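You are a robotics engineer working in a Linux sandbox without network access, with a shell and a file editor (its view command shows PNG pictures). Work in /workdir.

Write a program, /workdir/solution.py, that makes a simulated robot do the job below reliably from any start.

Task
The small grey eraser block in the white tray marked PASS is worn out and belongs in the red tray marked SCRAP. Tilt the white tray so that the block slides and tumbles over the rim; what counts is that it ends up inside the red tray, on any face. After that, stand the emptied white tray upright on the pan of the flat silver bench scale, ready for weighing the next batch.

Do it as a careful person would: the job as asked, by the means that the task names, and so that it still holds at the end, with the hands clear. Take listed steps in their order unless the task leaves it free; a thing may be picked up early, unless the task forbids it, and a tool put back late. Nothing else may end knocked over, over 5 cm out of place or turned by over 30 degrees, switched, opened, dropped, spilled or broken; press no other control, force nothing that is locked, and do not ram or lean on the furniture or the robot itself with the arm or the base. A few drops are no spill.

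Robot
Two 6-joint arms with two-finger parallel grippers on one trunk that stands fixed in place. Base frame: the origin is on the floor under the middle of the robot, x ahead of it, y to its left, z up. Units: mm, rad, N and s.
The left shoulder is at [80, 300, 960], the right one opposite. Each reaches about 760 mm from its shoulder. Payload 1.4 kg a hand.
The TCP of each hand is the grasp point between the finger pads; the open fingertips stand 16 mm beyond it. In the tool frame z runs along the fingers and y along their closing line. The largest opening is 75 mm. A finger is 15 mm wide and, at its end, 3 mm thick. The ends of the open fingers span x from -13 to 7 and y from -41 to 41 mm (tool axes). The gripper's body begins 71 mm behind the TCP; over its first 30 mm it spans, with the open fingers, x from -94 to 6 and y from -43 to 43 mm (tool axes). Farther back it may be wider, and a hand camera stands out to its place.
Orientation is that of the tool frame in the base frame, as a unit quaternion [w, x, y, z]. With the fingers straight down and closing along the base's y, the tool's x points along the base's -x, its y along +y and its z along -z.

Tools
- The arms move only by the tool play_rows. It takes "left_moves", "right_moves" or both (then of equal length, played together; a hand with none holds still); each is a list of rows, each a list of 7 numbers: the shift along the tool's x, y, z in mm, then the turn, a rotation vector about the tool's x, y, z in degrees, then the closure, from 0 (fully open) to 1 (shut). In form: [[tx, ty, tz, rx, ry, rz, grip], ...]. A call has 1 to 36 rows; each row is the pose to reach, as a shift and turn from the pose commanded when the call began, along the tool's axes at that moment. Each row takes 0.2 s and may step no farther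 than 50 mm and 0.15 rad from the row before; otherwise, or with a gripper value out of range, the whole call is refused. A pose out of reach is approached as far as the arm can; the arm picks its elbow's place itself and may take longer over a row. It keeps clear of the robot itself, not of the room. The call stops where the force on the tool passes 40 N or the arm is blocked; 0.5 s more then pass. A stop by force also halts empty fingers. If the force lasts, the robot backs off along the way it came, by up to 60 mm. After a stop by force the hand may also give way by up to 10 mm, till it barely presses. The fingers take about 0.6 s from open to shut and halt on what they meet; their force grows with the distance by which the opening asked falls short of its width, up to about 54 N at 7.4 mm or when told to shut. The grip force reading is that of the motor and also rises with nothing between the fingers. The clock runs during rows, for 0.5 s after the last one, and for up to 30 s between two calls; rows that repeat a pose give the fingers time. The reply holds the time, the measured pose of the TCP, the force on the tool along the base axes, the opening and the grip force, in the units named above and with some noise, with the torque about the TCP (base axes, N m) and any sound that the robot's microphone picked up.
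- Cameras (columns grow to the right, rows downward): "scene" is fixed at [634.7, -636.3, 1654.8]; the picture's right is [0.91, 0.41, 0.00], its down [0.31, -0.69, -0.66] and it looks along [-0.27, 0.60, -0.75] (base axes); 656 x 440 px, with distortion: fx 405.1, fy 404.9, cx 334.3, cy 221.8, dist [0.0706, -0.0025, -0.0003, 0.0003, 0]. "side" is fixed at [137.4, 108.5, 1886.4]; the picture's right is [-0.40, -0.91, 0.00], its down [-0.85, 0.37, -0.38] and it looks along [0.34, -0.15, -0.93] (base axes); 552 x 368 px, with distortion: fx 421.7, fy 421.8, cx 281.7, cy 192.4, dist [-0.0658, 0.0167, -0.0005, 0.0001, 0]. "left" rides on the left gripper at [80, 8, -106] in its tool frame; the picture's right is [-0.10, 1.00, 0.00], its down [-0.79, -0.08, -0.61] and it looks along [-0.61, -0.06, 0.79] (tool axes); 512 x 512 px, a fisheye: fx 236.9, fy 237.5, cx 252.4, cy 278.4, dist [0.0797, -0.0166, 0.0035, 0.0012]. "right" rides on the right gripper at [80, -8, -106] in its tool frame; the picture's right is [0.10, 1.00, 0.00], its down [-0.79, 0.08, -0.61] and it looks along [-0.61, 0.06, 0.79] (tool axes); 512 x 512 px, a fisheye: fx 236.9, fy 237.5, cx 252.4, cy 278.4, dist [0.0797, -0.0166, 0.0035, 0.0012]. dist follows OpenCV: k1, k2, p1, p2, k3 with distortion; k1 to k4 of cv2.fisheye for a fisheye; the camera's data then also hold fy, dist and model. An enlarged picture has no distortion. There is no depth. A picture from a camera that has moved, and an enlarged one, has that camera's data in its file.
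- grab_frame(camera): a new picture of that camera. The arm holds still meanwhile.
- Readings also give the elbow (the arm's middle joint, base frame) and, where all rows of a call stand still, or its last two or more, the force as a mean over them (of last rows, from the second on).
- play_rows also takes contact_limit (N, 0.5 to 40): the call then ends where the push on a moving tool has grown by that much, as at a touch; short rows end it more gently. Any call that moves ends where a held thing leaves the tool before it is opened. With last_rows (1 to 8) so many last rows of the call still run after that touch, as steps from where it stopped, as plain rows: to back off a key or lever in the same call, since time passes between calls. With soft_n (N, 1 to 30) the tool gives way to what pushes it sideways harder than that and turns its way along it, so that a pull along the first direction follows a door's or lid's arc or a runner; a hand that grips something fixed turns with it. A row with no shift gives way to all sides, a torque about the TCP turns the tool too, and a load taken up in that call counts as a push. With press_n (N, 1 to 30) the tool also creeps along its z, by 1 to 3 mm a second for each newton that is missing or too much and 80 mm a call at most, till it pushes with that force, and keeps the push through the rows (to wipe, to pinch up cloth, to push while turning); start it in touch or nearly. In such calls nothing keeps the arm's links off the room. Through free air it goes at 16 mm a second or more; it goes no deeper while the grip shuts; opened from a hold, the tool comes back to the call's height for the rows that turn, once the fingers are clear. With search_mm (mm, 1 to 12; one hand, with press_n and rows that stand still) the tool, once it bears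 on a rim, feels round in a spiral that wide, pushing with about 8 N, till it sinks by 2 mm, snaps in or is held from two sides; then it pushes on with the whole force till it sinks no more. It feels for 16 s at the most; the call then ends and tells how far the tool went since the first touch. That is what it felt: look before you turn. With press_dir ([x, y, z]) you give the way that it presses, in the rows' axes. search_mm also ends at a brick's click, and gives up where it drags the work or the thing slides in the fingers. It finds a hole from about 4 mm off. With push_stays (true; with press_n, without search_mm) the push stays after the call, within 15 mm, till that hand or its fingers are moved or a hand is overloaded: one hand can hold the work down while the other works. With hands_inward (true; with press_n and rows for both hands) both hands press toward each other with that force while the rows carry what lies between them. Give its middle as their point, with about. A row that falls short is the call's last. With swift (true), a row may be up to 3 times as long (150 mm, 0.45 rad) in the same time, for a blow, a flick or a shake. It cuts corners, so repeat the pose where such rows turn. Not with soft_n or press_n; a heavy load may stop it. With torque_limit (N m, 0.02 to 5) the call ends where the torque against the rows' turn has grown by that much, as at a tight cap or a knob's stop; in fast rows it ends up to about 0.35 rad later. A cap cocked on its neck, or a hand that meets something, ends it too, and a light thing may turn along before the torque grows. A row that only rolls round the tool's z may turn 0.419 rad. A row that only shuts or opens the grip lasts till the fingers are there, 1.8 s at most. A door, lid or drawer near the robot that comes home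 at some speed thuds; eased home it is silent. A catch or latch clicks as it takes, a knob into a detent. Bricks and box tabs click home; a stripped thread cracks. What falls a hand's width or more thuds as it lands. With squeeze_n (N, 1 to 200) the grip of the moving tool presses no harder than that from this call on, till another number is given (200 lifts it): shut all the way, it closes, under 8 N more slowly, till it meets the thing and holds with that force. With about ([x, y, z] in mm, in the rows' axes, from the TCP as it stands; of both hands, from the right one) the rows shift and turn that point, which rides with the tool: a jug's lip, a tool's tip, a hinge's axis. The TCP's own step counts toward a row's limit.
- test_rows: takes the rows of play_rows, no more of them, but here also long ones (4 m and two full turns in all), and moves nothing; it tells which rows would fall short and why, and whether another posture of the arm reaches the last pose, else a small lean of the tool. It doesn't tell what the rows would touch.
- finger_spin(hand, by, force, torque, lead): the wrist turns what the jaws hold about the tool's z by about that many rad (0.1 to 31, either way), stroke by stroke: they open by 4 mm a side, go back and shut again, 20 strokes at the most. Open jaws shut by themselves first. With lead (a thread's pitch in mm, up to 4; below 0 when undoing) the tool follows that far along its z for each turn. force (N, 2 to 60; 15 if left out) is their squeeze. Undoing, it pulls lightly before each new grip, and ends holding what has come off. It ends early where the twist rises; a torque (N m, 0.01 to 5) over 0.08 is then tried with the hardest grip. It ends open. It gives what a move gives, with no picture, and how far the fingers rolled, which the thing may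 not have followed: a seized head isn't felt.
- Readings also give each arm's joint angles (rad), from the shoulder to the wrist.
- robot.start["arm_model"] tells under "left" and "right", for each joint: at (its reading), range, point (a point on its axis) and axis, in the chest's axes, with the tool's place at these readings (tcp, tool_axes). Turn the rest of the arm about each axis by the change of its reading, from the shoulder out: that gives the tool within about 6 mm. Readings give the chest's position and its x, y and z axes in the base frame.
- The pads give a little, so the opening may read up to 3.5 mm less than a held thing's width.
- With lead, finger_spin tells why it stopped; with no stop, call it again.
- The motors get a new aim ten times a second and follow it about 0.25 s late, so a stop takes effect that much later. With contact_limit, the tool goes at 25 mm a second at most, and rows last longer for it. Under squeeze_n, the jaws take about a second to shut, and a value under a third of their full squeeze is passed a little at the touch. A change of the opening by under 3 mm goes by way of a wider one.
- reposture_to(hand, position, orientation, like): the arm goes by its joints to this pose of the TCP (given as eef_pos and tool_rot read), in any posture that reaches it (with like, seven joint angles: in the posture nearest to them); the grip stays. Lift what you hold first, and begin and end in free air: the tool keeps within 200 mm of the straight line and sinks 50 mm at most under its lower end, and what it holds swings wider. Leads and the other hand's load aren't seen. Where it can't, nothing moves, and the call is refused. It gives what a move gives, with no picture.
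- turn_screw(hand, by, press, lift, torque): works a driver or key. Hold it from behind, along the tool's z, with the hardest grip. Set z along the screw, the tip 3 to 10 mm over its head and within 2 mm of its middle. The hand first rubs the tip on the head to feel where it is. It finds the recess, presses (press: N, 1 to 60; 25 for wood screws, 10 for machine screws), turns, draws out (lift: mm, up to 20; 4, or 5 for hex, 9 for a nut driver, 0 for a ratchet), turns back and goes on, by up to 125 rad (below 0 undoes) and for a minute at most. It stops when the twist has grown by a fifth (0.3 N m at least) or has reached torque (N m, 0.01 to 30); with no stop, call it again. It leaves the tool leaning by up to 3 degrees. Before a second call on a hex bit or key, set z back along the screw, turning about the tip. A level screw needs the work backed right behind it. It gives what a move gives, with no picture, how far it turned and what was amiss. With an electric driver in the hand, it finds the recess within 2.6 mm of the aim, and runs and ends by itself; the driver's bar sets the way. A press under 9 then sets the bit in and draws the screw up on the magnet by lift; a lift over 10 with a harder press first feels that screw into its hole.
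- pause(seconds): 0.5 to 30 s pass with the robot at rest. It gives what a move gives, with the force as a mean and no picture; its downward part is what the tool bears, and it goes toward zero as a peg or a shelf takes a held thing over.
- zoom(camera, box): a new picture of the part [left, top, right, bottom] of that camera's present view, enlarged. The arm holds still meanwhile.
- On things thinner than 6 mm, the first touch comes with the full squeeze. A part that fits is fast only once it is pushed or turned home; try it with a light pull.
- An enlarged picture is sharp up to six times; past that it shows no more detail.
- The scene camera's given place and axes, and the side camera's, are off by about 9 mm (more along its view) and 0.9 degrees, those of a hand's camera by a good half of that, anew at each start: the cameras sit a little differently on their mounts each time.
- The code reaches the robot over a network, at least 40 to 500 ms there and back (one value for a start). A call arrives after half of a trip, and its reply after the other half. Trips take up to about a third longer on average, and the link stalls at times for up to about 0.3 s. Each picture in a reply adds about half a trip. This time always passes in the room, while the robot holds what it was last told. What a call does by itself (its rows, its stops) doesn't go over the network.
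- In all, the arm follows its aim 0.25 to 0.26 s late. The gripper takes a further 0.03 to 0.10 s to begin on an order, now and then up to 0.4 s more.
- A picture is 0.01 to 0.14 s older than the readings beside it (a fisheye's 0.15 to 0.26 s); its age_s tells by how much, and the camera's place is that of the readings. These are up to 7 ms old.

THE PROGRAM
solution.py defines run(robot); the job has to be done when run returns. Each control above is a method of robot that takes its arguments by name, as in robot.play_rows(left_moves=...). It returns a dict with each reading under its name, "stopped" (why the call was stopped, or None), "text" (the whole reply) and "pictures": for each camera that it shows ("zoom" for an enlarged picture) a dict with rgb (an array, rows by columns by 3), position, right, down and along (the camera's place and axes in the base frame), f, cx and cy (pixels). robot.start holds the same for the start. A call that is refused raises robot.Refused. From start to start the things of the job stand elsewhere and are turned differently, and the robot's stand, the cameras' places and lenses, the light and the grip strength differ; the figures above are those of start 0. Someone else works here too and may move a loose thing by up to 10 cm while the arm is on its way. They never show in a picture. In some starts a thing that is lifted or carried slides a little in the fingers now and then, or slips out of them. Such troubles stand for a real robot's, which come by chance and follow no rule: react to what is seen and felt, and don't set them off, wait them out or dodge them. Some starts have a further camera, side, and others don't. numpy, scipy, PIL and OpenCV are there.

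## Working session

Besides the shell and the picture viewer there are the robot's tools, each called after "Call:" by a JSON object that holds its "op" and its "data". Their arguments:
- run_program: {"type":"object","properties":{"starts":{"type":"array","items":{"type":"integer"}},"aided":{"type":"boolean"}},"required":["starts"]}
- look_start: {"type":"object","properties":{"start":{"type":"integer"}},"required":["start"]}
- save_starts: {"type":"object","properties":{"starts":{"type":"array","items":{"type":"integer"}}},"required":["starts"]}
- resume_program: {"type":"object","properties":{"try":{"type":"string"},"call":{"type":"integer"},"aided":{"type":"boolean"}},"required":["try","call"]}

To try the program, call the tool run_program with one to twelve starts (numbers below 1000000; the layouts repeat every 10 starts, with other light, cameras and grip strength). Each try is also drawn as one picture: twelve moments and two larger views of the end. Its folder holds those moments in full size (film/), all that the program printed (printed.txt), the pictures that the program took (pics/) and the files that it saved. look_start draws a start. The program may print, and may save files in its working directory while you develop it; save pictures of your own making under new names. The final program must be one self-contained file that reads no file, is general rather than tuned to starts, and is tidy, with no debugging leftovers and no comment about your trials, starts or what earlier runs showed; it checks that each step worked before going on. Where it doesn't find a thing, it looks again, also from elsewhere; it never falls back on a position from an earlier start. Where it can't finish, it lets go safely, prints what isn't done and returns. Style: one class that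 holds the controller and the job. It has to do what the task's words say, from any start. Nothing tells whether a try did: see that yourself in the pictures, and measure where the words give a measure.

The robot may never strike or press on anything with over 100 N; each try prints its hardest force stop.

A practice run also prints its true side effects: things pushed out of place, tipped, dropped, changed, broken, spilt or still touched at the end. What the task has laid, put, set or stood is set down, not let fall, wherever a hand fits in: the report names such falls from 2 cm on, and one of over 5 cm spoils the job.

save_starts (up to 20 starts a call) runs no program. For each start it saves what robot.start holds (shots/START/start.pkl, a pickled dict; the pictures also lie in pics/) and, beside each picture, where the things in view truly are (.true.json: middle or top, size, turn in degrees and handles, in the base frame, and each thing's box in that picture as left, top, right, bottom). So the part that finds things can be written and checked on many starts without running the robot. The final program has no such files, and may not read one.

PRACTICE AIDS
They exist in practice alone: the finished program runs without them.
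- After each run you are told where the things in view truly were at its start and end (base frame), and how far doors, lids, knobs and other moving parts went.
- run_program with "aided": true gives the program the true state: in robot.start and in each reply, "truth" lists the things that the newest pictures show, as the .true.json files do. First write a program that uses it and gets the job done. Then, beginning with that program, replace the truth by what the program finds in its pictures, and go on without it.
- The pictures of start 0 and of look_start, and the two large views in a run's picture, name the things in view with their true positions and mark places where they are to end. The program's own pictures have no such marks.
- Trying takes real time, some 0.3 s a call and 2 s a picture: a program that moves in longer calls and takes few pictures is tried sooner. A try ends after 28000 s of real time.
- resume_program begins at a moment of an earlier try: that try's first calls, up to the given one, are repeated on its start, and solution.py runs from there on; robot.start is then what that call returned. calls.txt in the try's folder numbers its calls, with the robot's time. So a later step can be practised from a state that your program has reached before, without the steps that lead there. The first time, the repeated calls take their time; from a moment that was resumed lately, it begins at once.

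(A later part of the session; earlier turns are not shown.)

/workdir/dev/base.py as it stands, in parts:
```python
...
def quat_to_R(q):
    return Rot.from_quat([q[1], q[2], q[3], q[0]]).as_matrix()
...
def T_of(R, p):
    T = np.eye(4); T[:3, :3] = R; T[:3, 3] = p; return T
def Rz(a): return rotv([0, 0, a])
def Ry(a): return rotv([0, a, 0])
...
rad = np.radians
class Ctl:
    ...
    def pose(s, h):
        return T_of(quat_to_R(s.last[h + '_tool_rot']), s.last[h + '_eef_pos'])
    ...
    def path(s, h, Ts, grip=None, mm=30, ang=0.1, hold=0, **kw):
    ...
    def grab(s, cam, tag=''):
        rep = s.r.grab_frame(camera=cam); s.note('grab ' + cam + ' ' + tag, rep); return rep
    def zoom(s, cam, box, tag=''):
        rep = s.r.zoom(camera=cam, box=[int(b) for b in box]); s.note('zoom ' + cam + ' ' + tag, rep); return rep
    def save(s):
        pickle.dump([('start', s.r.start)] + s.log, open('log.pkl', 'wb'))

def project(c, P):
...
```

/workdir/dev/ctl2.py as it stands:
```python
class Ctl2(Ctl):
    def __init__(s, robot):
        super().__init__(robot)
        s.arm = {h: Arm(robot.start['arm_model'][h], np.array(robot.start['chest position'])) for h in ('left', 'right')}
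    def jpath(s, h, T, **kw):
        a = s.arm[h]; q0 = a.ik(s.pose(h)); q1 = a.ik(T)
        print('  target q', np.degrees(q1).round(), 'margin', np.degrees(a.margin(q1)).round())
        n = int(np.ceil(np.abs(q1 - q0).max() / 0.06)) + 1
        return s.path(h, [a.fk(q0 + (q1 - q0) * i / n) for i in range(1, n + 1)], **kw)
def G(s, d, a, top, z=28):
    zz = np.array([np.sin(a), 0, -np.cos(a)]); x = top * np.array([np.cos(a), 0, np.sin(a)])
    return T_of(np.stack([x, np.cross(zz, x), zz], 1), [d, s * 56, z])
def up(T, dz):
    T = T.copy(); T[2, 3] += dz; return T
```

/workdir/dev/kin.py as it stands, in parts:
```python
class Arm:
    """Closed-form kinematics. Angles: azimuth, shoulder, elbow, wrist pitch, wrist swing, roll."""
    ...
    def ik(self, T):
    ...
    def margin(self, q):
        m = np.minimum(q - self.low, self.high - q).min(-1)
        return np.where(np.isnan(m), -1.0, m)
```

Call:
{"op": "run_program", "data": {"starts": [7], "aided": true}}

```text
start 7: the program ran to its end; ended at 36 s after 21 calls; force stops 0; side effects: none; picture: runs/003_start7/film.png
truly, at the start (base frame, mm): deck eraser block middle [500.0, -50.0, 921.0], turned -90.0 degrees; parts tray middle [497.0, -381.0, 917.0], turned 126.0 degrees; parts tray middle [500.0, -50.0, 917.0], turned -90.0 degrees; bench scale pan top [508.0, 180.0, 918.0], turned -90.0 degrees; bench scale tare button middle [404.0, 125.0, 919.0], slid to -0.0 (shut 0.0, open 2.0); bench scale middle [490.0, 180.0, 909.0], turned -90.0 degrees; suction cup middle [660.0, -210.0, 920.0], turned 10.0 degrees; main switch middle [347.0, 649.0, 800.0], turned to 90.0 degrees (shut 0.0, open 90.0); torn suction cup middle [700.0, -280.0, 920.0], turned 10.0 degrees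; dust roller middle [710.0, 349.0, 912.0], turned -90.0 degrees; test coupon middle [680.0, -90.0, 901.0], turned -104.0 degrees; suction cup middle [750.0, -220.0, 920.0], turned 10.0 degrees
truly, at the end (base frame, mm): deck eraser block middle [500.0, -50.0, 921.0], turned -90.0 degrees; parts tray middle [497.0, -381.0, 917.0], turned 126.0 degrees; parts tray middle [500.0, -50.0, 917.0], turned -90.0 degrees; bench scale pan top [508.0, 180.0, 918.0], turned -90.0 degrees; torn suction cup middle [700.0, -280.0, 920.0], turned 10.0 degrees; bench scale tare button middle [404.0, 125.0, 919.0], slid to -0.0 (shut 0.0, open 2.0); suction cup middle [660.0, -210.0, 920.0], turned 10.0 degrees; bench scale middle [490.0, 180.0, 909.0], turned -90.0 degrees; suction cup middle [750.0, -220.0, 920.0], turned 10.0 degrees; rubber stamp middle [795.0, -405.0, 939.0], turned -86.0 degrees; test coupon middle [680.0, -90.0, 901.0], turned -104.0 degrees; tooling pin middle [800.0, -130.0, 919.0], turned -90.0 degrees; main switch middle [347.0, 649.0, 800.0], turned to 90.0 degrees (shut 0.0, open 90.0); exposure timer middle [843.0, -570.0, 947.0], turned to 0.0 degrees (shut 0.0, open 180.0); dust roller middle [710.0, 349.0, 912.0], turned -90.0 degrees; test coupon middle [710.0, 50.0, 901.0], turned -82.0 degrees
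truly, parts that move: bench scale tare button slides from 0 (shut) to 2 (open) mm: -0 at the start, -0 to -0 on the way, -0 at the end; main switch turns from 0 (shut) to 90 (open) degrees: 90 at the start, 90 to 90 on the way, 90 at the end; gauge lever turns from 0 (shut) to 70 (open) degrees: -0 at the start, -0 to -0 on the way, -0 at the end; exposure timer turns from 0 (shut) to 180 (open) degrees: 0 at the start, 0 to 0 on the way, 0 at the end
right t 1.5 at [308.5, -300.4, 995.4] err [ 0.5  0.3 -4.6] [-0.1  0.7  0. ] F [-4.0, -1.1, -3.9] gap 75.0 0.1 q [-0.003, 0.08, 0.0, 1.682, 1.382, 1.566, -0.005]
  target q [ 13. -64.  53.  93.  29. 105.] margin 9.0
right t 8.7 at [442.2, -92.4, 1054.7] err [-1.8 -2.4  6.7] [-1.2 -0.7 -0.7] F [-5.0, -1.0, -2.4] gap 75.0 0.1 q [0.229, 0.435, 0.0, 1.168, 1.389, 1.08, 1.831]
right t 9.7 at [442.7, -88.6, 1048.5] err [-1.3  1.4  0.5] [0.2 0.3 0.1] F [-9.4, -2.0, -4.7] gap 75.0 0.0 q [0.229, 0.457, 0.0, 1.169, 1.389, 1.056, 1.834]
right t 10.8 at [443.7, -89.9, 1048.0] err [-0.3  0.1  0. ] [0.2 0.3 0.1] F [-5.4, -0.7, -3.1] gap 75.0 0.1 q [0.227, 0.459, 0.0, 1.168, 1.389, 1.058, 1.833]
right t 13.1 at [445.3, -89.1, 973.9] err [ 1.3  0.9 -4.1] [0.6 0.1 0.5] F [5.4, 1.3, 1.6] gap 38.1 0.0 q [0.227, 0.463, 0.0, 1.457, 1.107, 1.058, 1.834]
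right t 14.1 at [444.3, -88.9, 976.1] err [ 0.3  1.1 -1.9] [0.2 0.3 0.1] F [3.8, 0.8, 0.7] gap 38.1 0.0 q [0.229, 0.45, 0.0, 1.466, 1.098, 1.058, 1.834]
right t 16.6 at [443.3, -90.7, 977.3] err [-0.7 -0.7 -0.7] [ 0.3 -0.2  0. ] F [1.3, -0.6, -1.3] gap 0.0 43.5 q [0.227, 0.447, 0.0, 1.463, 1.108, 1.065, 1.827]
  target q [ 13. -64.  56.  91.  29. 105.] margin 11.0
right t 19.0 at [443.2, -90.9, 1040.4] err [-0.1 -0.2  3.1] [-0.7  0.1 -0.3] F [-0.6, 0.6, -2.4] gap 0.0 43.6 q [0.227, 0.443, 0.0, 1.218, 1.346, 1.065, 1.827]
  target q [  3. -79. 101. -17.  -3.   0.] margin 57.0
right t 26.4 at [601.2, -277.6, 1057.6] err [ 1.2  2.4 -2.4] [-0.3  0.5  0.1] F [6.5, 0.4, -0.9] gap 75.0 0.1 q [0.056, 0.201, 0.0, 1.991, -0.527, 1.621, 0.007]
right t 27.4 at [601.1, -280.1, 1060.7] err [ 1.1 -0.1  0.7] [ 0.  -0.2 -0.2] F [4.9, 1.2, -0.5] gap 75.0 0.1 q [0.052, 0.197, 0.0, 1.995, -0.538, 1.623, 0.002]
  target q [ 15. -68.  83.   4. -74.  18.] margin 14.0
right t 33.5 at [555.3, -333.9, 1066.3] err [-4.7 -3.9  6.3] [ 0.  -0.4  0.5] F [-4.2, -1.6, -0.7] gap 75.0 0.1 q [0.251, 0.358, 0.0, 1.703, -0.197, 2.859, 0.29]
right t 34.5 at [560.3, -330.5, 1061.2] err [ 0.3 -0.5  1.2] [ 0.  -0.1  0.1] F [-4.1, -2.2, -0.4] gap 75.0 0.0 q [0.257, 0.384, 0.0, 1.679, -0.18, 2.862, 0.302]
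```

```bash
cd /workdir; cat > dev/mont.py <<'EOF'
import sys, glob
from PIL import Image, ImageDraw
def mont(fs, out, cols=3, size=None):
    ims=[Image.open(f).convert('RGB') for f in fs]
    if size: ims=[im.resize((size,int(im.height*size/im.width))) for im in ims]
    w=max(i.width for i in ims); h=max(i.height for i in ims)
    rows=(len(ims)+cols-1)//cols
    W=Image.new('RGB',(w*min(cols,len(ims)),h*rows))
    for i,(f,im) in enumerate(zip(fs,ims)):
        W.paste(im,(w*(i%cols),h*(i//cols))); ImageDraw.Draw(W).text((w*(i%cols)+3,h*(i//cols)+3),f.split('/')[-1],fill=(0,255,255))
    W.save(out)
if __name__=='__main__':
    out=sys.argv[1]; cols=int(sys.argv[2]); size=int(sys.argv[3]) or None
    mont(sys.argv[4:],out,cols,size)
EOF
python3 dev/mont.py /tmp/a.png 2 0 runs/003_start7/pics/*zoom.png; python3 dev/mont.py /tmp/b.png 3 0 $(ls runs/003_start7/pics/*right.png | tail -n +2)
```

```text
(no output)
```

View /tmp/a.png

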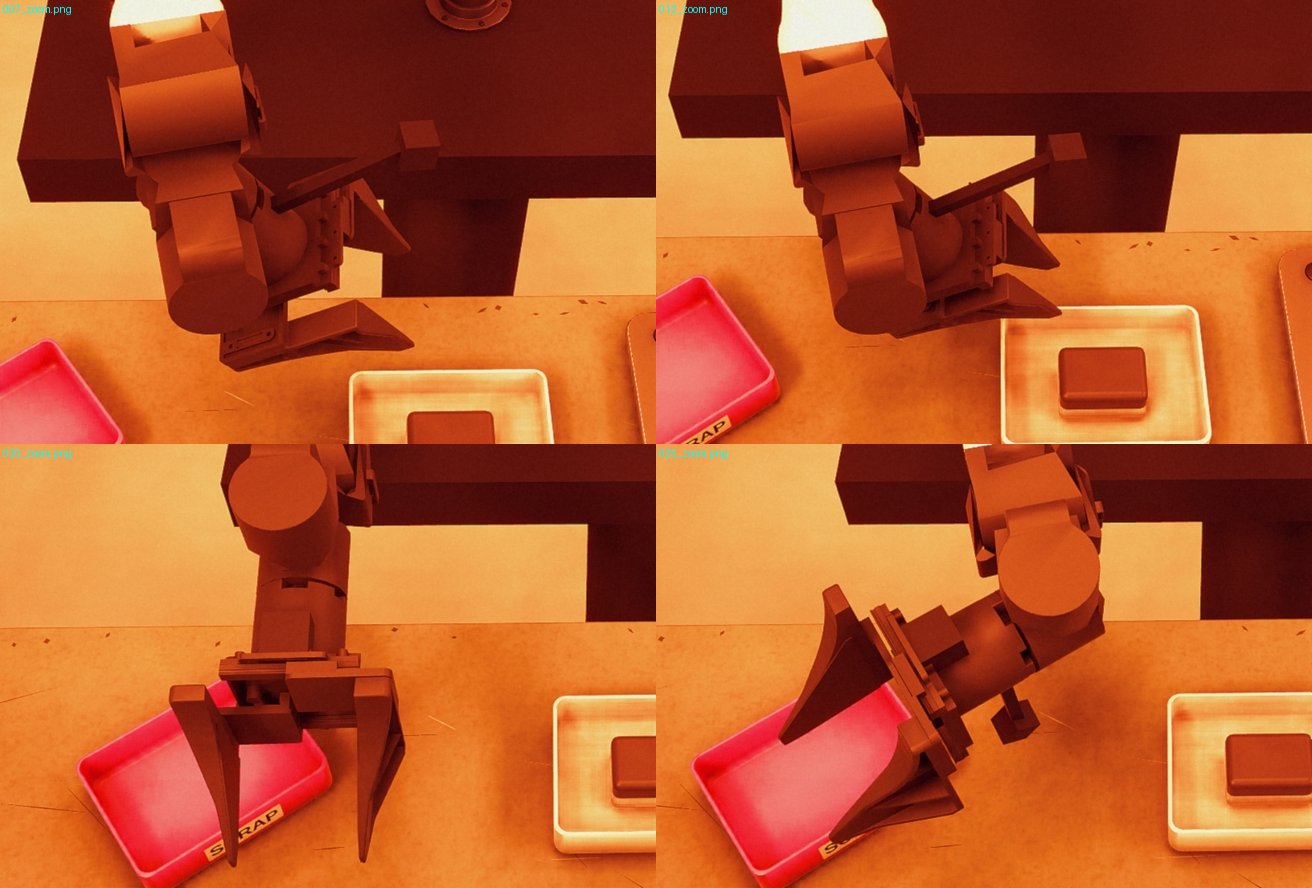

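View /tmp/b.png

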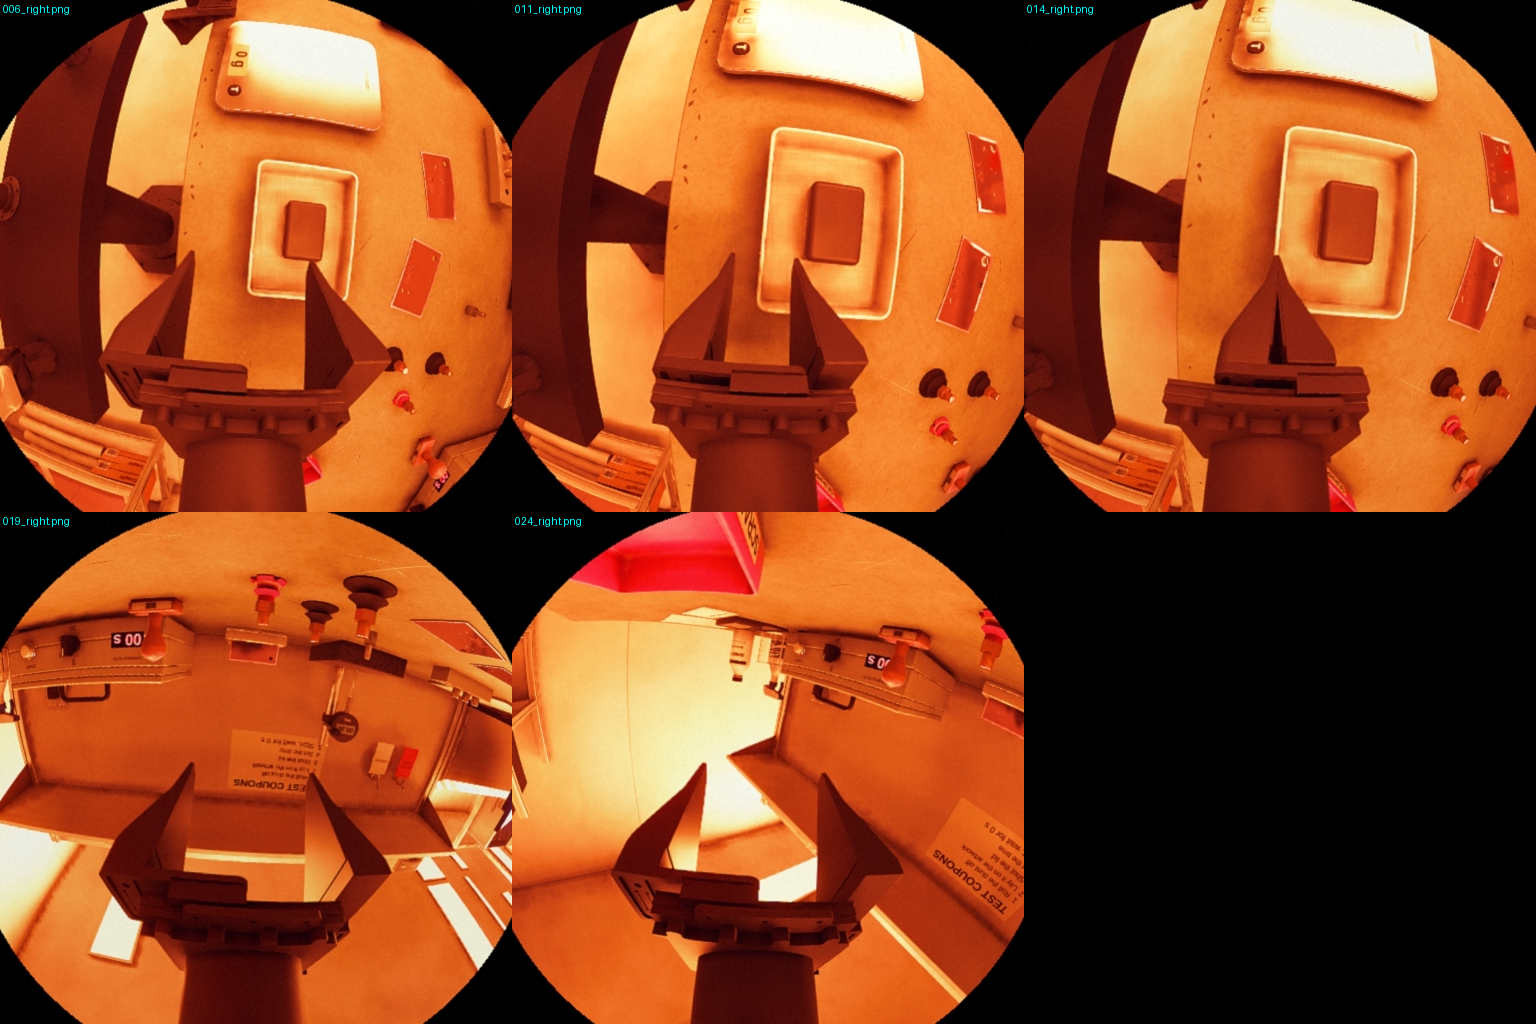

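```bash
cd /workdir && cat > /tmp/t.py <<'EOF'
exec(open('dev/base.py').read())
L=pickle.load(open('runs/003_start7/log.pkl','rb'))
outs=[]
for tag,r in L:
    if 'right_eef_pos' in r: T=T_of(quat_to_R(r['right_tool_rot']),r['right_eef_pos']); gap=r['right_finger_gap']
    if tag.startswith('zoom'): last=(T,gap,r['pictures']['zoom']); outs.append(last)
ims=[]
for (T,gap,c),y in ((outs[3],-37.5),(outs[3],37.5)):
    xs,zs=np.meshgrid(np.arange(-130,110,.4),np.arange(-160,50,.4))
    P=np.stack([xs.ravel(),np.full(xs.size,y),zs.ravel()],1)@T[:3,:3].T+T[:3,3]
    uv=project(c,P).reshape(*xs.shape,2).astype(np.float32)
    im=cv2.remap(c['rgb'],uv[...,0],uv[...,1],cv2.INTER_CUBIC)
    im=(255*(im/255.)**0.6).astype(np.uint8)
    for x in range(-120,110,20): cv2.line(im,(int((x+130)/.4),0),(int((x+130)/.4),1000),(0,255,255) if x==0 else (0,120,120),1)
    for z in range(-160,50,20): cv2.line(im,(0,int((z+160)/.4)),(1000,int((z+160)/.4)),(0,255,255) if z==0 else (0,120,120),1)
    ims.append(im)
cv2.imwrite('/tmp/a.png',np.hstack(ims)[...,::-1])
EOF
python3 /tmp/t.py
```

```text
(no output)
```

View /tmp/a.png

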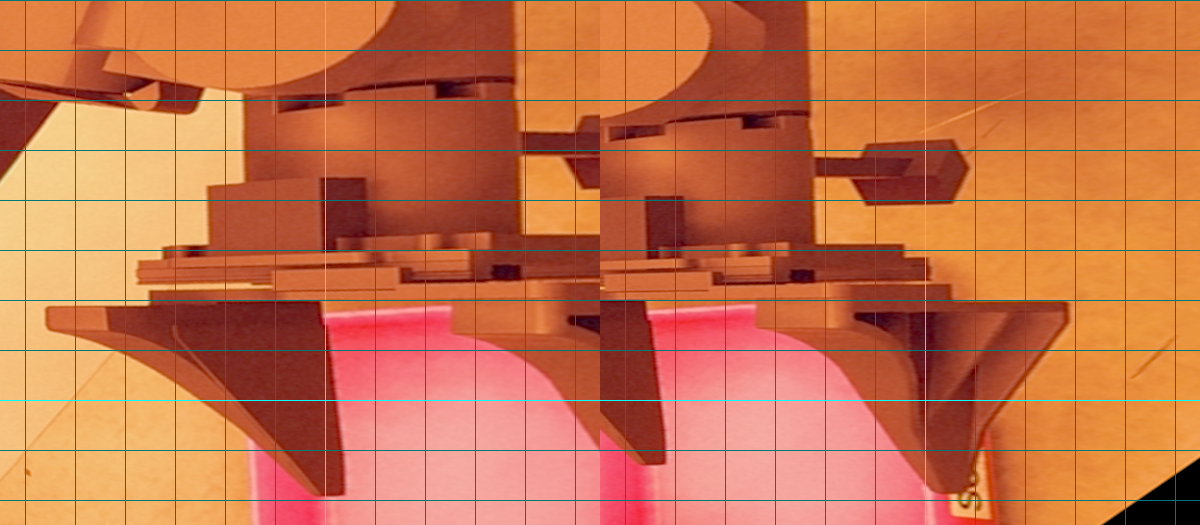

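```bash
cd /workdir && cat dev/base.py dev/kin.py dev/ctl2.py > solution.py; cat >> solution.py <<'EOF'

def tr(rep):
    for t in rep['truth']:
        if t['name'] in ('deck eraser block', 'parts tray'): print('      ', t['name'], t['centre'], t['yaw'], t['tilt'], t['foot_top_z'])

def run(robot):
    c = Ctl2(robot)
    h = 'right'
    T = c.pose(h); T[2, 3] = 1000
    r = c.path(h, [T])
    W = T_of(Rz(rad(90)), [500, -50, 900])
    g = G(1, -40, rad(40), -1)
    def z(cam='scene'):
        p = (c.pose(h) @ np.array([-20, 0, -20, 1.]))[:3]
        u, v = project(robot.start['pictures'][cam], p)[0]
        return c.zoom(cam, [max(0, u - 160), max(0, v - 100), u + 160, min(440, v + 140)])
    T = up(W @ g, 100)
    c.jpath(h, T, grip=0.55); c.path(h, [T])
    c.grab('right')
    T = up(W @ g, 40)
    c.path(h, [T]); c.path(h, [T]); c.grab('right')
    T = W @ g
    c.path(h, [T], mm=10); c.path(h, [T]); c.grab('right'); z()
    c.path(h, [T], grip=1., hold=3); c.grab('right'); tr(c.grab('scene'))
    c.path(h, [up(T, 60)], mm=10); c.grab('right'); tr(z())
    def P(th, y, zz, yaw=90):
        R = Rz(rad(yaw)) @ Ry(rad(th))
        return T_of(R, np.array([497, y, zz]) - R @ [75, 0, 35]) @ g
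    for th, y, zz in ((20, -100, 990), (40, -200, 985), (60, -300, 975), (80, -400, 960), (95, -410, 955), (105, -410, 955), (110, -410, 955), (115, -410, 955), (120, -410, 955), (124, -410, 955), (127, -410, 955)):
        T = P(th, y, zz)
        for i in range(5):
            az = c.arm[h].ik(T)[0]
            T = P(th, y, zz, 90 + np.degrees(az))
        print(th, np.degrees(c.arm[h].ik(T)).round())
        c.path(h, [T], ang=0.05)
        tr(z())
        if th in (40, 80, 110, 127): c.grab('right')
    c.save()
EOF
```

```text
(no output)
```

Call:
{"op": "run_program", "data": {"starts": [7], "aided": true}}

```text
start 7: the program ran to its end; ended at 47 s after 43 calls; force stops 0; side effects: pass tray tipped; scrap tray was pushed out of place; pass tray is still touched; picture: runs/004_start7/film.png
truly, at the start (base frame, mm): deck eraser block middle [500.0, -50.0, 921.0], turned -90.0 degrees; parts tray middle [497.0, -381.0, 917.0], turned 126.0 degrees; parts tray middle [500.0, -50.0, 917.0], turned -90.0 degrees; bench scale pan top [508.0, 180.0, 918.0], turned -90.0 degrees; bench scale tare button middle [404.0, 125.0, 919.0], slid to -0.0 (shut 0.0, open 2.0); bench scale middle [490.0, 180.0, 909.0], turned -90.0 degrees; suction cup middle [660.0, -210.0, 920.0], turned 10.0 degrees; main switch middle [347.0, 649.0, 800.0], turned to 90.0 degrees (shut 0.0, open 90.0); torn suction cup middle [700.0, -280.0, 920.0], turned 10.0 degrees; dust roller middle [710.0, 349.0, 912.0], turned -90.0 degrees; test coupon middle [680.0, -90.0, 901.0], turned -104.0 degrees; suction cup middle [750.0, -220.0, 920.0], turned 10.0 degrees
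truly, at the end (base frame, mm): deck eraser block middle [484.0, -367.0, 917.0], turned 105.0 degrees; parts tray middle [505.0, -507.0, 917.0], turned 103.0 degrees; parts tray middle [501.0, -386.0, 998.0], turned 100.0 degrees; bench scale pan top [508.0, 180.0, 918.0], turned -90.0 degrees; bench scale tare button middle [404.0, 125.0, 919.0], slid to -0.0 (shut 0.0, open 2.0); bench scale middle [490.0, 180.0, 909.0], turned -90.0 degrees; suction cup middle [660.0, -210.0, 920.0], turned 10.0 degrees; torn suction cup middle [700.0, -280.0, 920.0], turned 10.0 degrees; main switch middle [347.0, 649.0, 800.0], turned to 90.0 degrees (shut 0.0, open 90.0); suction cup middle [750.0, -220.0, 920.0], turned 10.0 degrees; rubber stamp middle [795.0, -405.0, 939.0], turned -86.0 degrees; test coupon middle [680.0, -90.0, 901.0], turned -104.0 degrees; dust roller middle [710.0, 349.0, 912.0], turned -90.0 degrees; tooling pin middle [800.0, -130.0, 919.0], turned -90.0 degrees
truly, parts that move: bench scale tare button slides from 0 (shut) to 2 (open) mm: -0 at the start, -0 to -0 on the way, -0 at the end; main switch turns from 0 (shut) to 90 (open) degrees: 90 at the start, 90 to 90 on the way, 90 at the end
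] 126.0 0 [900.0, 935.0]
       parts tray [507.0, -163.0, 976.0] -84.0 21 [932.0, 1021.0]
105 [ 11. -72.  81.  81. -65. -90.]
right t 30.7 at [452.1, -219.7, 1007.3] err [ 14.5 178.5 -60.6] [ -0.4 -77.6   6.3] F [5.3, 0.3, 0.2] gap 2.2 56.3 q [0.22, 0.49, 0.0, 1.08, 1.506, 1.354, -1.449]
       deck eraser block [504.0, -180.0, 978.0] -84.0 27 [948.0, 1008.0]
       parts tray [497.0, -381.0, 917.0] 126.0 0 [900.0, 935.0]
       parts tray [504.0, -182.0, 975.0] -84.0 27 [925.0, 1025.0]
110 [ 13. -72.  85.  77. -70. -90.]
right t 32.8 at [449.7, -236.6, 1012.1] err [ 14.6 153.8 -53.4] [ -0.9 -74.    7.2] F [0.3, 0.0, -2.9] gap 2.2 57.3 q [0.243, 0.469, 0.0, 1.103, 1.51, 1.503, -1.445]
       deck eraser block [500.0, -182.0, 965.0] -83.0 35 [932.0, 997.0]
       parts tray [497.0, -381.0, 917.0] 126.0 0 [900.0, 935.0]
       parts tray [502.0, -202.0, 975.0] -83.0 35 [917.0, 1032.0]
115 [ 14. -72.  90.  73. -75. -90.]
right t 40.1 at [430.2, -381.2, 1058.3] err [-2.1  1.6 -3.9] [-0.2 -1.6 -1.7] F [4.7, 4.0, -1.5] gap 2.2 57.6 q [0.255, 0.305, 0.0, 1.803, 1.066, 2.852, -1.567]
       deck eraser block [492.0, -409.0, 968.0] 90.0 112 [930.0, 1007.0]
       parts tray [505.0, -507.0, 917.0] 103.0 0 [900.0, 935.0]
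       parts tray [493.0, -397.0, 1006.0] 90.0 112 [925.0, 1088.0]
120 [ 15. -72.  94.  68. -80. -90.]
right t 42.0 at [427.9, -378.6, 1060.8] err [-1.4 -3.2  2.7] [-0.1  0.4  0.2] F [5.0, 3.5, -1.1] gap 2.2 56.4 q [0.262, 0.295, 0.0, 1.895, 0.913, 2.972, -1.606]
       deck eraser block [484.0, -367.0, 917.0] 105.0 180 [900.0, 934.0]
       parts tray [505.0, -507.0, 917.0] 103.0 0 [900.0, 935.0]
       parts tray [496.0, -400.0, 1013.0] 98.0 119 [936.0, 1091.0]
124 [ 16. -71.  97.  65. -84. -90.]
right t 43.6 at [425.3, -370.3, 1061.2] err [-1.5 -0.7  6.9] [-0.3 -0.3  1.2] F [-1.0, 0.3, 0.5] gap 2.2 57.2 q [0.284, 0.321, 0.0, 1.901, 0.951, 3.032, -1.517]
       deck eraser block [484.0, -367.0, 917.0] 105.0 180 [900.0, 934.0]
       parts tray [505.0, -507.0, 917.0] 103.0 0 [900.0, 935.0]
       parts tray [495.0, -393.0, 1018.0] 101.0 122 [943.0, 1094.0]
127 [ 17. -71.  99.  62. -87. -90.]
right t 45.5 at [428.4, -366.1, 1044.0] err [ 3.4 -0.8 -7.1] [ 0.7 -0.6 -1.4] F [5.6, 4.0, -3.7] gap 2.2 57.1 q [0.29, 0.295, 0.0, 2.059, 0.545, 3.075, -1.84]
       deck eraser block [484.0, -367.0, 917.0] 105.0 180 [900.0, 934.0]
       parts tray [505.0, -507.0, 917.0] 103.0 0 [900.0, 935.0]
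       parts tray [501.0, -386.0, 998.0] 100.0 125 [922.0, 1075.0]
```

```bash
cd /workdir; head -42 runs/004_start7/printed.txt | cut -c1-190; python3 dev/mont.py /tmp/b.png 4 400 $(ls runs/004_start7/pics/*right.png | tail -n +2 | head -8);  python3 dev/mont.py /tmp/a.png 3 500 $(ls runs/004_start7/pics/*zoom.png | sed -n '1p;2p;8p;9p;10p;11p')
```

```text
right t 1.5 at [308.5, -300.4, 995.4] err [ 0.5  0.3 -4.6] [-0.1  0.7  0. ] F [-4.0, -1.1, -3.9] gap 75.0 0.1 q [-0.003, 0.08, 0.0, 1.682, 1.382, 1.566, -0.005]
  target q [ 20. -62.  48.  88.  37. -65.] margin 13.0
right t 6.4 at [441.9, -93.1, 1036.1] err [-2.1 -3.1  8.1] [ 1.1  0.6 -0.1] F [1.3, 0.5, 1.0] gap 33.4 0.1 q [0.344, 0.463, 0.0, 1.08, 1.307, 0.937, -1.126]
right t 7.4 at [443.8, -88.7, 1029.7] err [-0.2  1.3  1.7] [ 0.2 -0.3 -0.1] F [-5.3, -1.7, -1.9] gap 33.4 0.0 q [0.344, 0.48, 0.0, 1.082, 1.297, 0.918, -1.133]
right t 9.3 at [445.9, -88.9, 959.4] err [ 1.9  1.1 -8.6] [-1.   0.3  0.7] F [5.8, 1.4, 2.2] gap 33.4 0.2 q [0.342, 0.483, 0.0, 1.354, 1.052, 0.918, -1.136]
right t 10.3 at [443.1, -89.6, 968.2] err [-0.9  0.4  0.2] [-0.2 -0.1 -0.3] F [5.4, 1.8, 1.8] gap 33.4 0.0 q [0.342, 0.45, 0.0, 1.372, 1.047, 0.918, -1.141]
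right t 12.6 at [444.2, -89.1, 934.7] err [0.2 0.9 6.7] [ 0.5 -0.5 -0.8] F [2.4, 0.9, 1.0] gap 33.4 0.0 q [0.344, 0.452, 0.0, 1.504, 0.897, 0.918, -1.141]
right t 13.6 at [444.4, -89.8, 931.4] err [0.4 0.2 3.4] [ 0.3 -0.3 -0.4] F [2.5, 0.7, 0.7] gap 33.4 0.1 q [0.342, 0.457, 0.0, 1.508, 0.892, 0.918, -1.14]
right t 16.1 at [447.5, -88.8, 931.0] err [3.5 1.2 3. ] [ 0.9 -0.5 -0.9] F [0.6, 0.6, 2.4] gap 2.4 56.8 q [0.342, 0.461, 0.0, 1.508, 0.876, 0.92, -1.138]
       deck eraser block [504.0, -49.0, 922.0] -90.0 0 [904.0, 939.0]
       parts tray [497.0, -381.0, 917.0] 126.0 0 [900.0, 935.0]
       parts tray [505.0, -49.0, 918.0] -90.0 0 [900.0, 936.0]
right t 18.9 at [439.3, -92.8, 977.4] err [ -4.7  -2.8 -10.6] [-1.6  1.4  1.9] F [-8.2, -2.1, -4.6] gap 2.2 56.7 q [0.344, 0.476, 0.0, 1.286, 1.15, 0.932, -1.129]
       deck eraser block [496.0, -54.0, 962.0] -90.0 6 [942.0, 982.0]
       parts tray [497.0, -381.0, 917.0] 126.0 0 [900.0, 935.0]
       parts tray [496.0, -54.0, 959.0] -90.0 6 [934.0, 984.0]
20 [  9. -55.  33. 112.  20. -90.]
right t 21.8 at [460.5, -175.0, 1007.0] err [  0.8  43.1 -15.8] [ 3.  -6.3  2.4] F [-7.0, -0.5, -5.6] gap 2.2 56.9 q [0.222, 0.553, 0.0, 1.0, 1.501, 1.119, -1.44]
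       deck eraser block [513.0, -129.0, 989.0] -84.0 13 [965.0, 1013.0]
       parts tray [497.0, -381.0, 917.0] 126.0 0 [900.0, 935.0]
       parts tray [514.0, -130.0, 986.0] -84.0 13 [951.0, 1020.0]
40 [  7. -57.  31. 116.  -0. -90.]
right t 23.2 at [460.9, -180.0, 1005.0] err [  8.8 118.4 -48.6] [  1.8 -24.9   0.6] F [2.5, 1.6, -1.7] gap 2.2 57.7 q [0.22, 0.553, 0.0, 1.004, 1.501, 1.143, -1.44]
       deck eraser block [513.0, -134.0, 984.0] -84.0 14 [959.0, 1009.0]
       parts tray [497.0, -381.0, 917.0] 126.0 0 [900.0, 935.0]
       parts tray [513.0, -135.0, 981.0] -84.0 14 [944.0, 1018.0]
60 [  5. -62.  40. 112. -20. -90.]
right t 25.1 at [459.6, -185.8, 1002.1] err [ 13.4 182.  -69. ] [  1.2 -43.9  -1. ] F [5.6, 1.7, -0.4] gap 2.2 57.2 q [0.215, 0.55, 0.0, 1.018, 1.501, 1.159, -1.442]
       deck eraser block [511.0, -141.0, 980.0] -84.0 16 [955.0, 1006.0]
       parts tray [497.0, -381.0, 917.0] 126.0 0 [900.0, 935.0]
       parts tray [511.0, -141.0, 977.0] -84.0 16 [938.0, 1015.0]
80 [  2. -66.  55. 100. -40. -90.]
right t 26.8 at [456.4, -197.1, 1004.3] err [ 14.5 231.5 -67.7] [  2.3 -60.9  -3.6] F [5.3, 1.3, 0.2] gap 2.2 57.1 q [0.211, 0.525, 0.0, 1.044, 1.503, 1.211, -1.447]
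       deck eraser block [508.0, -153.0, 980.0] -84.0 18 [953.0, 1007.0]
       parts tray [497.0, -381.0, 917.0] 126.0 0 [900.0, 935.0]
       parts tray [508.0, -154.0, 977.0] -84.0 18 [935.0, 1018.0]
95 [  7. -70.  71.  89. -55. -90.]
right t 28.9 at [455.2, -205.5, 1005.1] err [ 14.1 208.5 -65.1] [  1.2 -73.2   2.5] F [-0.3, 0.7, -2.5] gap 2.2 56.9 q [0.211, 0.515, 0.0, 1.054, 1.504, 1.258, -1.447]
       deck eraser block [507.0, -162.0, 979.0] -84.0 21 [952.0, 1007.0]
       parts tray [497.0, -381.0, 917.0] 126.0 0 [900.0, 935.0]
       parts tray [507.0, -163.0, 976.0] -84.0 21 [932.0, 1021.0]
105 [ 11. -72.  81.  81. -65. -90.]
```

View /tmp/b.png

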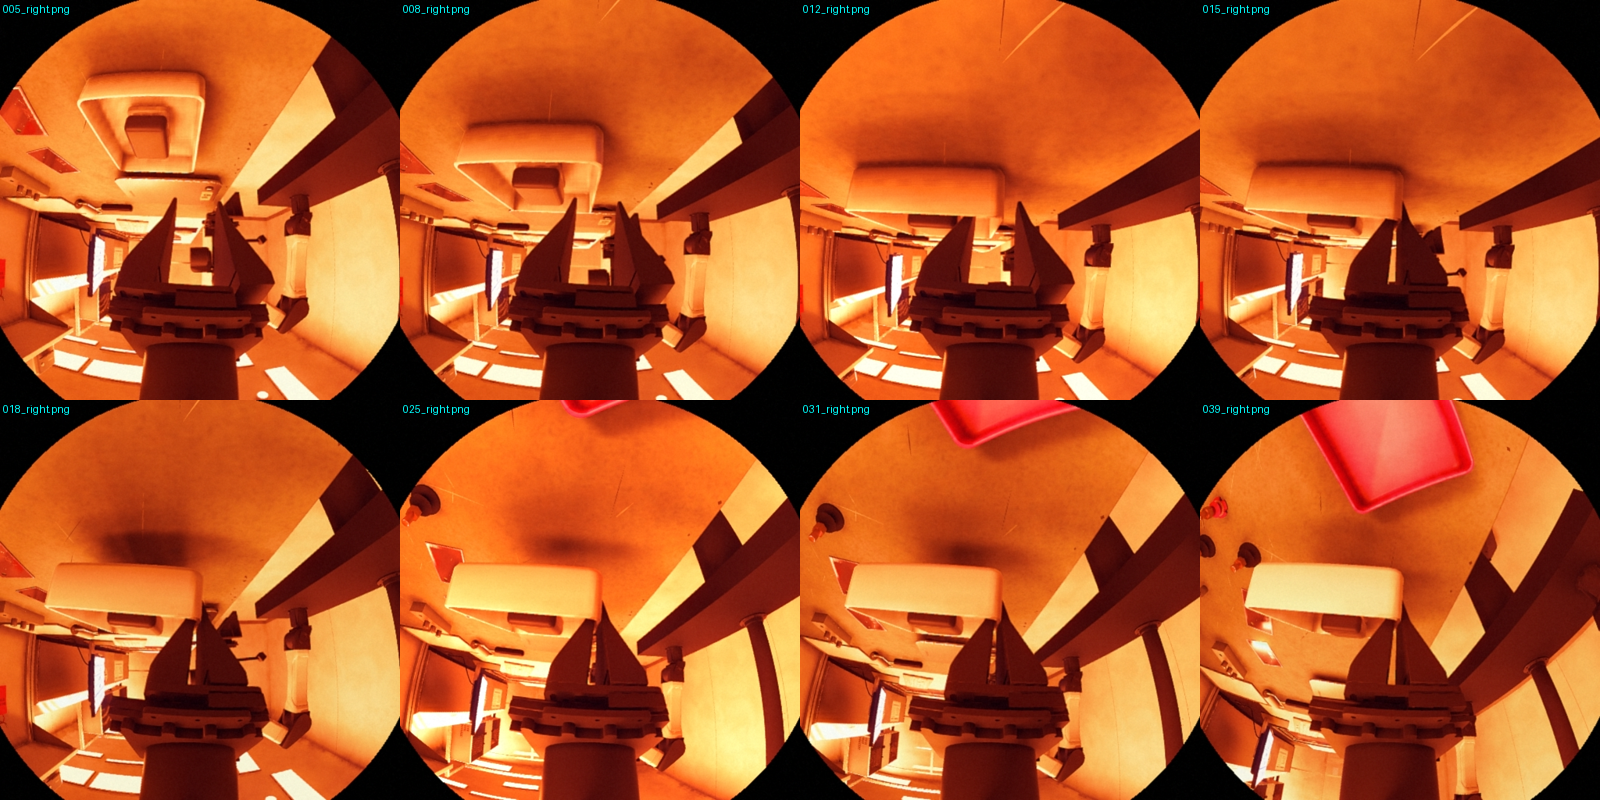

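View /tmp/a.png

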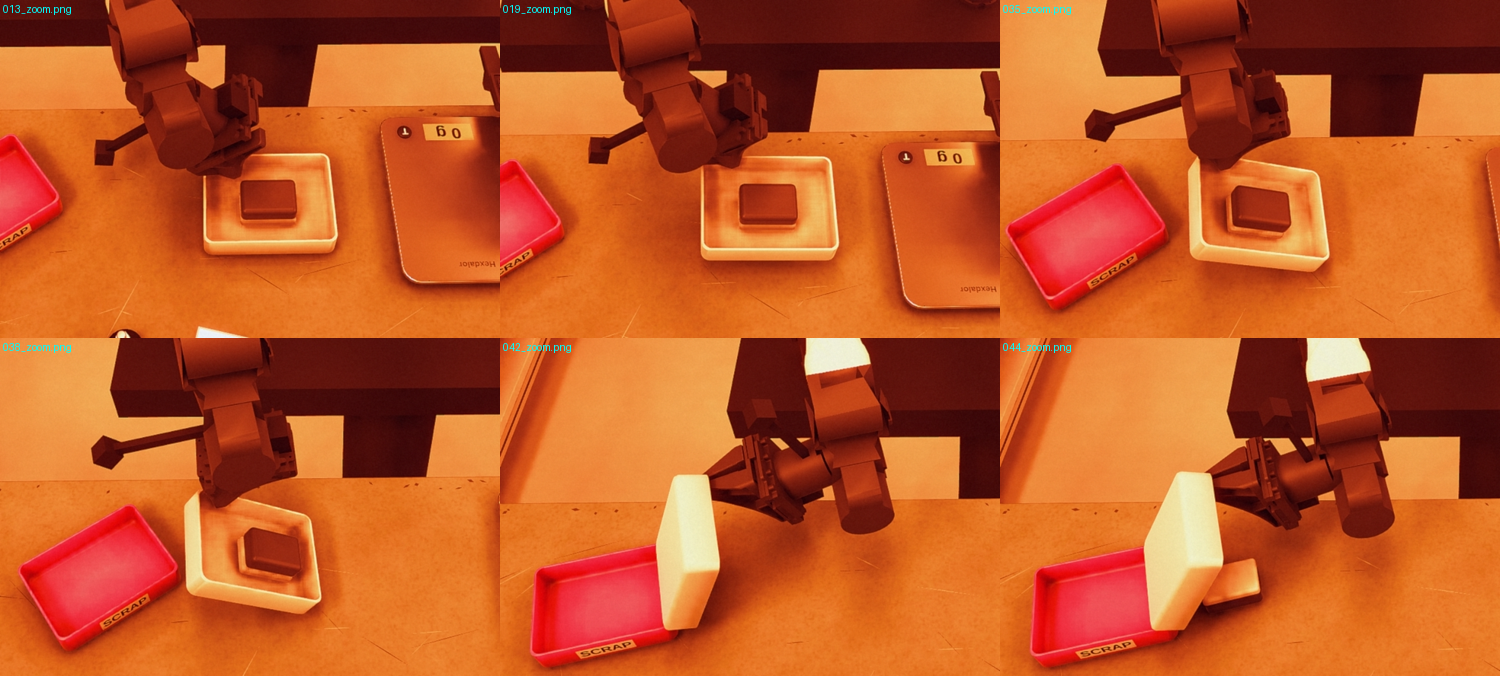

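```bash
cd /workdir && cat > dev/plan1.py <<'EOF'
def Ts_of(R, p):
    R = np.asarray(R); p = np.asarray(p, float)
    T = np.zeros(np.broadcast_shapes(R.shape[:-2], p.shape[:-1]) + (4, 4))
    T[..., :3, :3] = R; T[..., :3, 3] = p; T[..., 3, 3] = 1
    return T
def up(T, dz):
    T = np.array(T); T[..., 2, 3] += dz; return T
inv = np.linalg.inv
CORNERS = np.array([[x, y, z] for x in (-75, 75) for y in (-57.5, 57.5) for z in (0, 35)])
def grasp_pose(k, s, d, a, z=26):
    hy = (57.5, 75)[k % 2]
    zz = np.array([np.sin(a), 0, -np.cos(a)]); x = -np.array([np.cos(a), 0, np.sin(a)])
    return T_of(Rz(k * np.pi / 2), [0, 0, 0]) @ T_of(np.stack([x, np.cross(zz, x), zz], 1), [d, s * (hy - 1.5), z])

def tilted(psi, lam, th, xy, low, yb=0., throw=0.):
    psi, lam = np.broadcast_arrays(psi, lam)
    R = Rot.from_euler('ZXY', np.stack([psi, lam, np.full(psi.shape, th)], -1)).as_matrix()
    p = np.zeros(psi.shape + (3,))
    p[..., :2] = xy - (R @ [75, yb, 35])[..., :2] - throw * np.stack([np.cos(psi), np.sin(psi)], -1)
    p[..., 2] = low - (R[..., 2, :] @ CORNERS.T).min(-1)
    return Ts_of(R, p)

def plan_tilt(arm, W, g, red, zt):
    """dynamic programme over yaw and lateral tilt"""
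    psi0 = np.arctan2(W[1, 0], W[0, 0])
    ps, ls = [x.ravel() for x in np.meshgrid(psi0 + rad(np.arange(-70, 71, 4)), rad(np.arange(-28, 29, 4)))]
    e0 = (W @ [75, 0, 35, 1])[:2]
    ths = np.array([0, 10, 20, 30, 40, 55, 70, 85, 98, 106, 114, 122])
    prevq = arm.ik(up(W, 52) @ g)[None]; cost = np.zeros(1); back = []; allT = []
    for th in ths:
        f = min(1, th / 98)
        low = zt + 52 - 4 * f
        T = tilted(ps, ls, rad(th), e0 + f * (red - e0), low, throw=45 * f)
        q = arm.ik(T @ g); m = np.degrees(arm.margin(q))
        ok = m > 2
        if not ok.any(): return None
        T, q, m = T[ok], q[ok], m[ok]
        own = np.maximum(0, 10 - m) ** 2 + np.degrees(ls[ok]) ** 2 * (0.3 if th <= 40 or th > 100 else 0.1)
        tot = cost[None] + 0.03 * (np.degrees(q[:, None] - prevq[None]) ** 2).sum(-1)
        back.append(tot.argmin(1)); cost = tot.min(1) + own; prevq = q; allT.append((T, ps[ok], ls[ok], m, q))
    i = cost.argmin(); best = cost[i]; out = []
    for (T, p, l, m, q), b, th in zip(allT[::-1], back[::-1], ths[::-1]):
        out.append((th, T[i], p[i], l[i], m[i], q[i])); i = b[i]
    return best, out[::-1]
EOF
cat > /tmp/t.py <<'EOF'
for f in ('base','kin','plan1'): exec(open(f'dev/{f}.py').read())
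np.set_printoptions(precision=0, suppress=True, linewidth=150)
st=pickle.load(open('shots/3/start.pkl','rb'))
arms={h:Arm(st['arm_model'][h],np.array(st['chest position'])) for h in ('left','right')}
import time
for Wp,red in (([500,50],[542,-292]),([500,0],[602,-306]),([600,50],[540,-259]),([500,-100],[484,-443]),([450,0],[379,-252]),([500,-100],[439,-288]),([600,50],[660,-260]),([600,50],[700,-260])):
  W=T_of(Rz(rad(90)),[*Wp,900]); arm=arms['right']
  print(Wp,red,[(a,[int(np.degrees(arm.margin(arm.ik(up(W,z)@grasp_pose(0,1,-42,rad(a)))))) for z in (0,52,90)]) for a in (36,40,44,48)])
  a=40 if Wp[0]<600 else 48
  t=time.time(); r=plan_tilt(arm,W,grasp_pose(0,1,-42,rad(a)),np.array(red),900)
  if r is None: print('none'); continue
  print('   cost',round(r[0]),'t',round(time.time()-t,2),[(int(th),round(np.degrees(p)),round(np.degrees(l)),int(m)) for th,T,p,l,m,q in r[1]], np.degrees(r[1][-1][-1]))
EOF
python3 /tmp/t.py
```

```text
[500, 50] [542, -292] [(36, [36, 24, 13]), (40, [41, 30, 19]), (44, [46, 35, 25]), (48, [47, 40, 31])]
   cost 259 t 0.03 [(0, 92, 0, 27), (10, 88, 0, 14), (20, 84, -4, 9), (30, 92, -12, 9), (40, 100, -16, 10), (55, 108, -16, 11), (70, 116, -8, 9), (85, 116, -4, 15), (98, 112, 0, 15), (106, 112, 0, 19), (114, 112, 0, 14), (122, 112, 0, 6)] [ 23. -57.  75.  80. -82. -83.]
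[500, 0] [602, -306] [(36, [36, 24, 14]), (40, [40, 28, 19]), (44, [44, 32, 23]), (48, [44, 37, 28])]
   cost 258 t 0.02 [(0, 92, 0, 25), (10, 84, 0, 18), (20, 80, -4, 11), (30, 88, -12, 9), (40, 96, -16, 9), (55, 104, -16, 8), (70, 108, -12, 8), (85, 112, -4, 11), (98, 108, 0, 13), (106, 108, 0, 16), (114, 108, 0, 14), (122, 108, 0, 6)] [ 19. -42.  49.  89. -82. -84.]
[600, 50] [540, -259] [(36, [-57, -57, -57]), (40, [-57, -57, -57]), (44, [-57, -57, -57]), (48, [24, -57, -57])]Traceback (most recent call last):
  File "/tmp/t.py", line 12, in <module>
    print('   cost',round(r[0]),'t',round(time.time()-t,2),[(int(th),round(np.degrees(p)),round(np.degrees(l)),int(m)) for th,T,p,l,m,q in r[1]], np.degrees(r[1][-1][-1]))
                    ~~~~~^^^^^^
ValueError: cannot convert float NaN to integer
```

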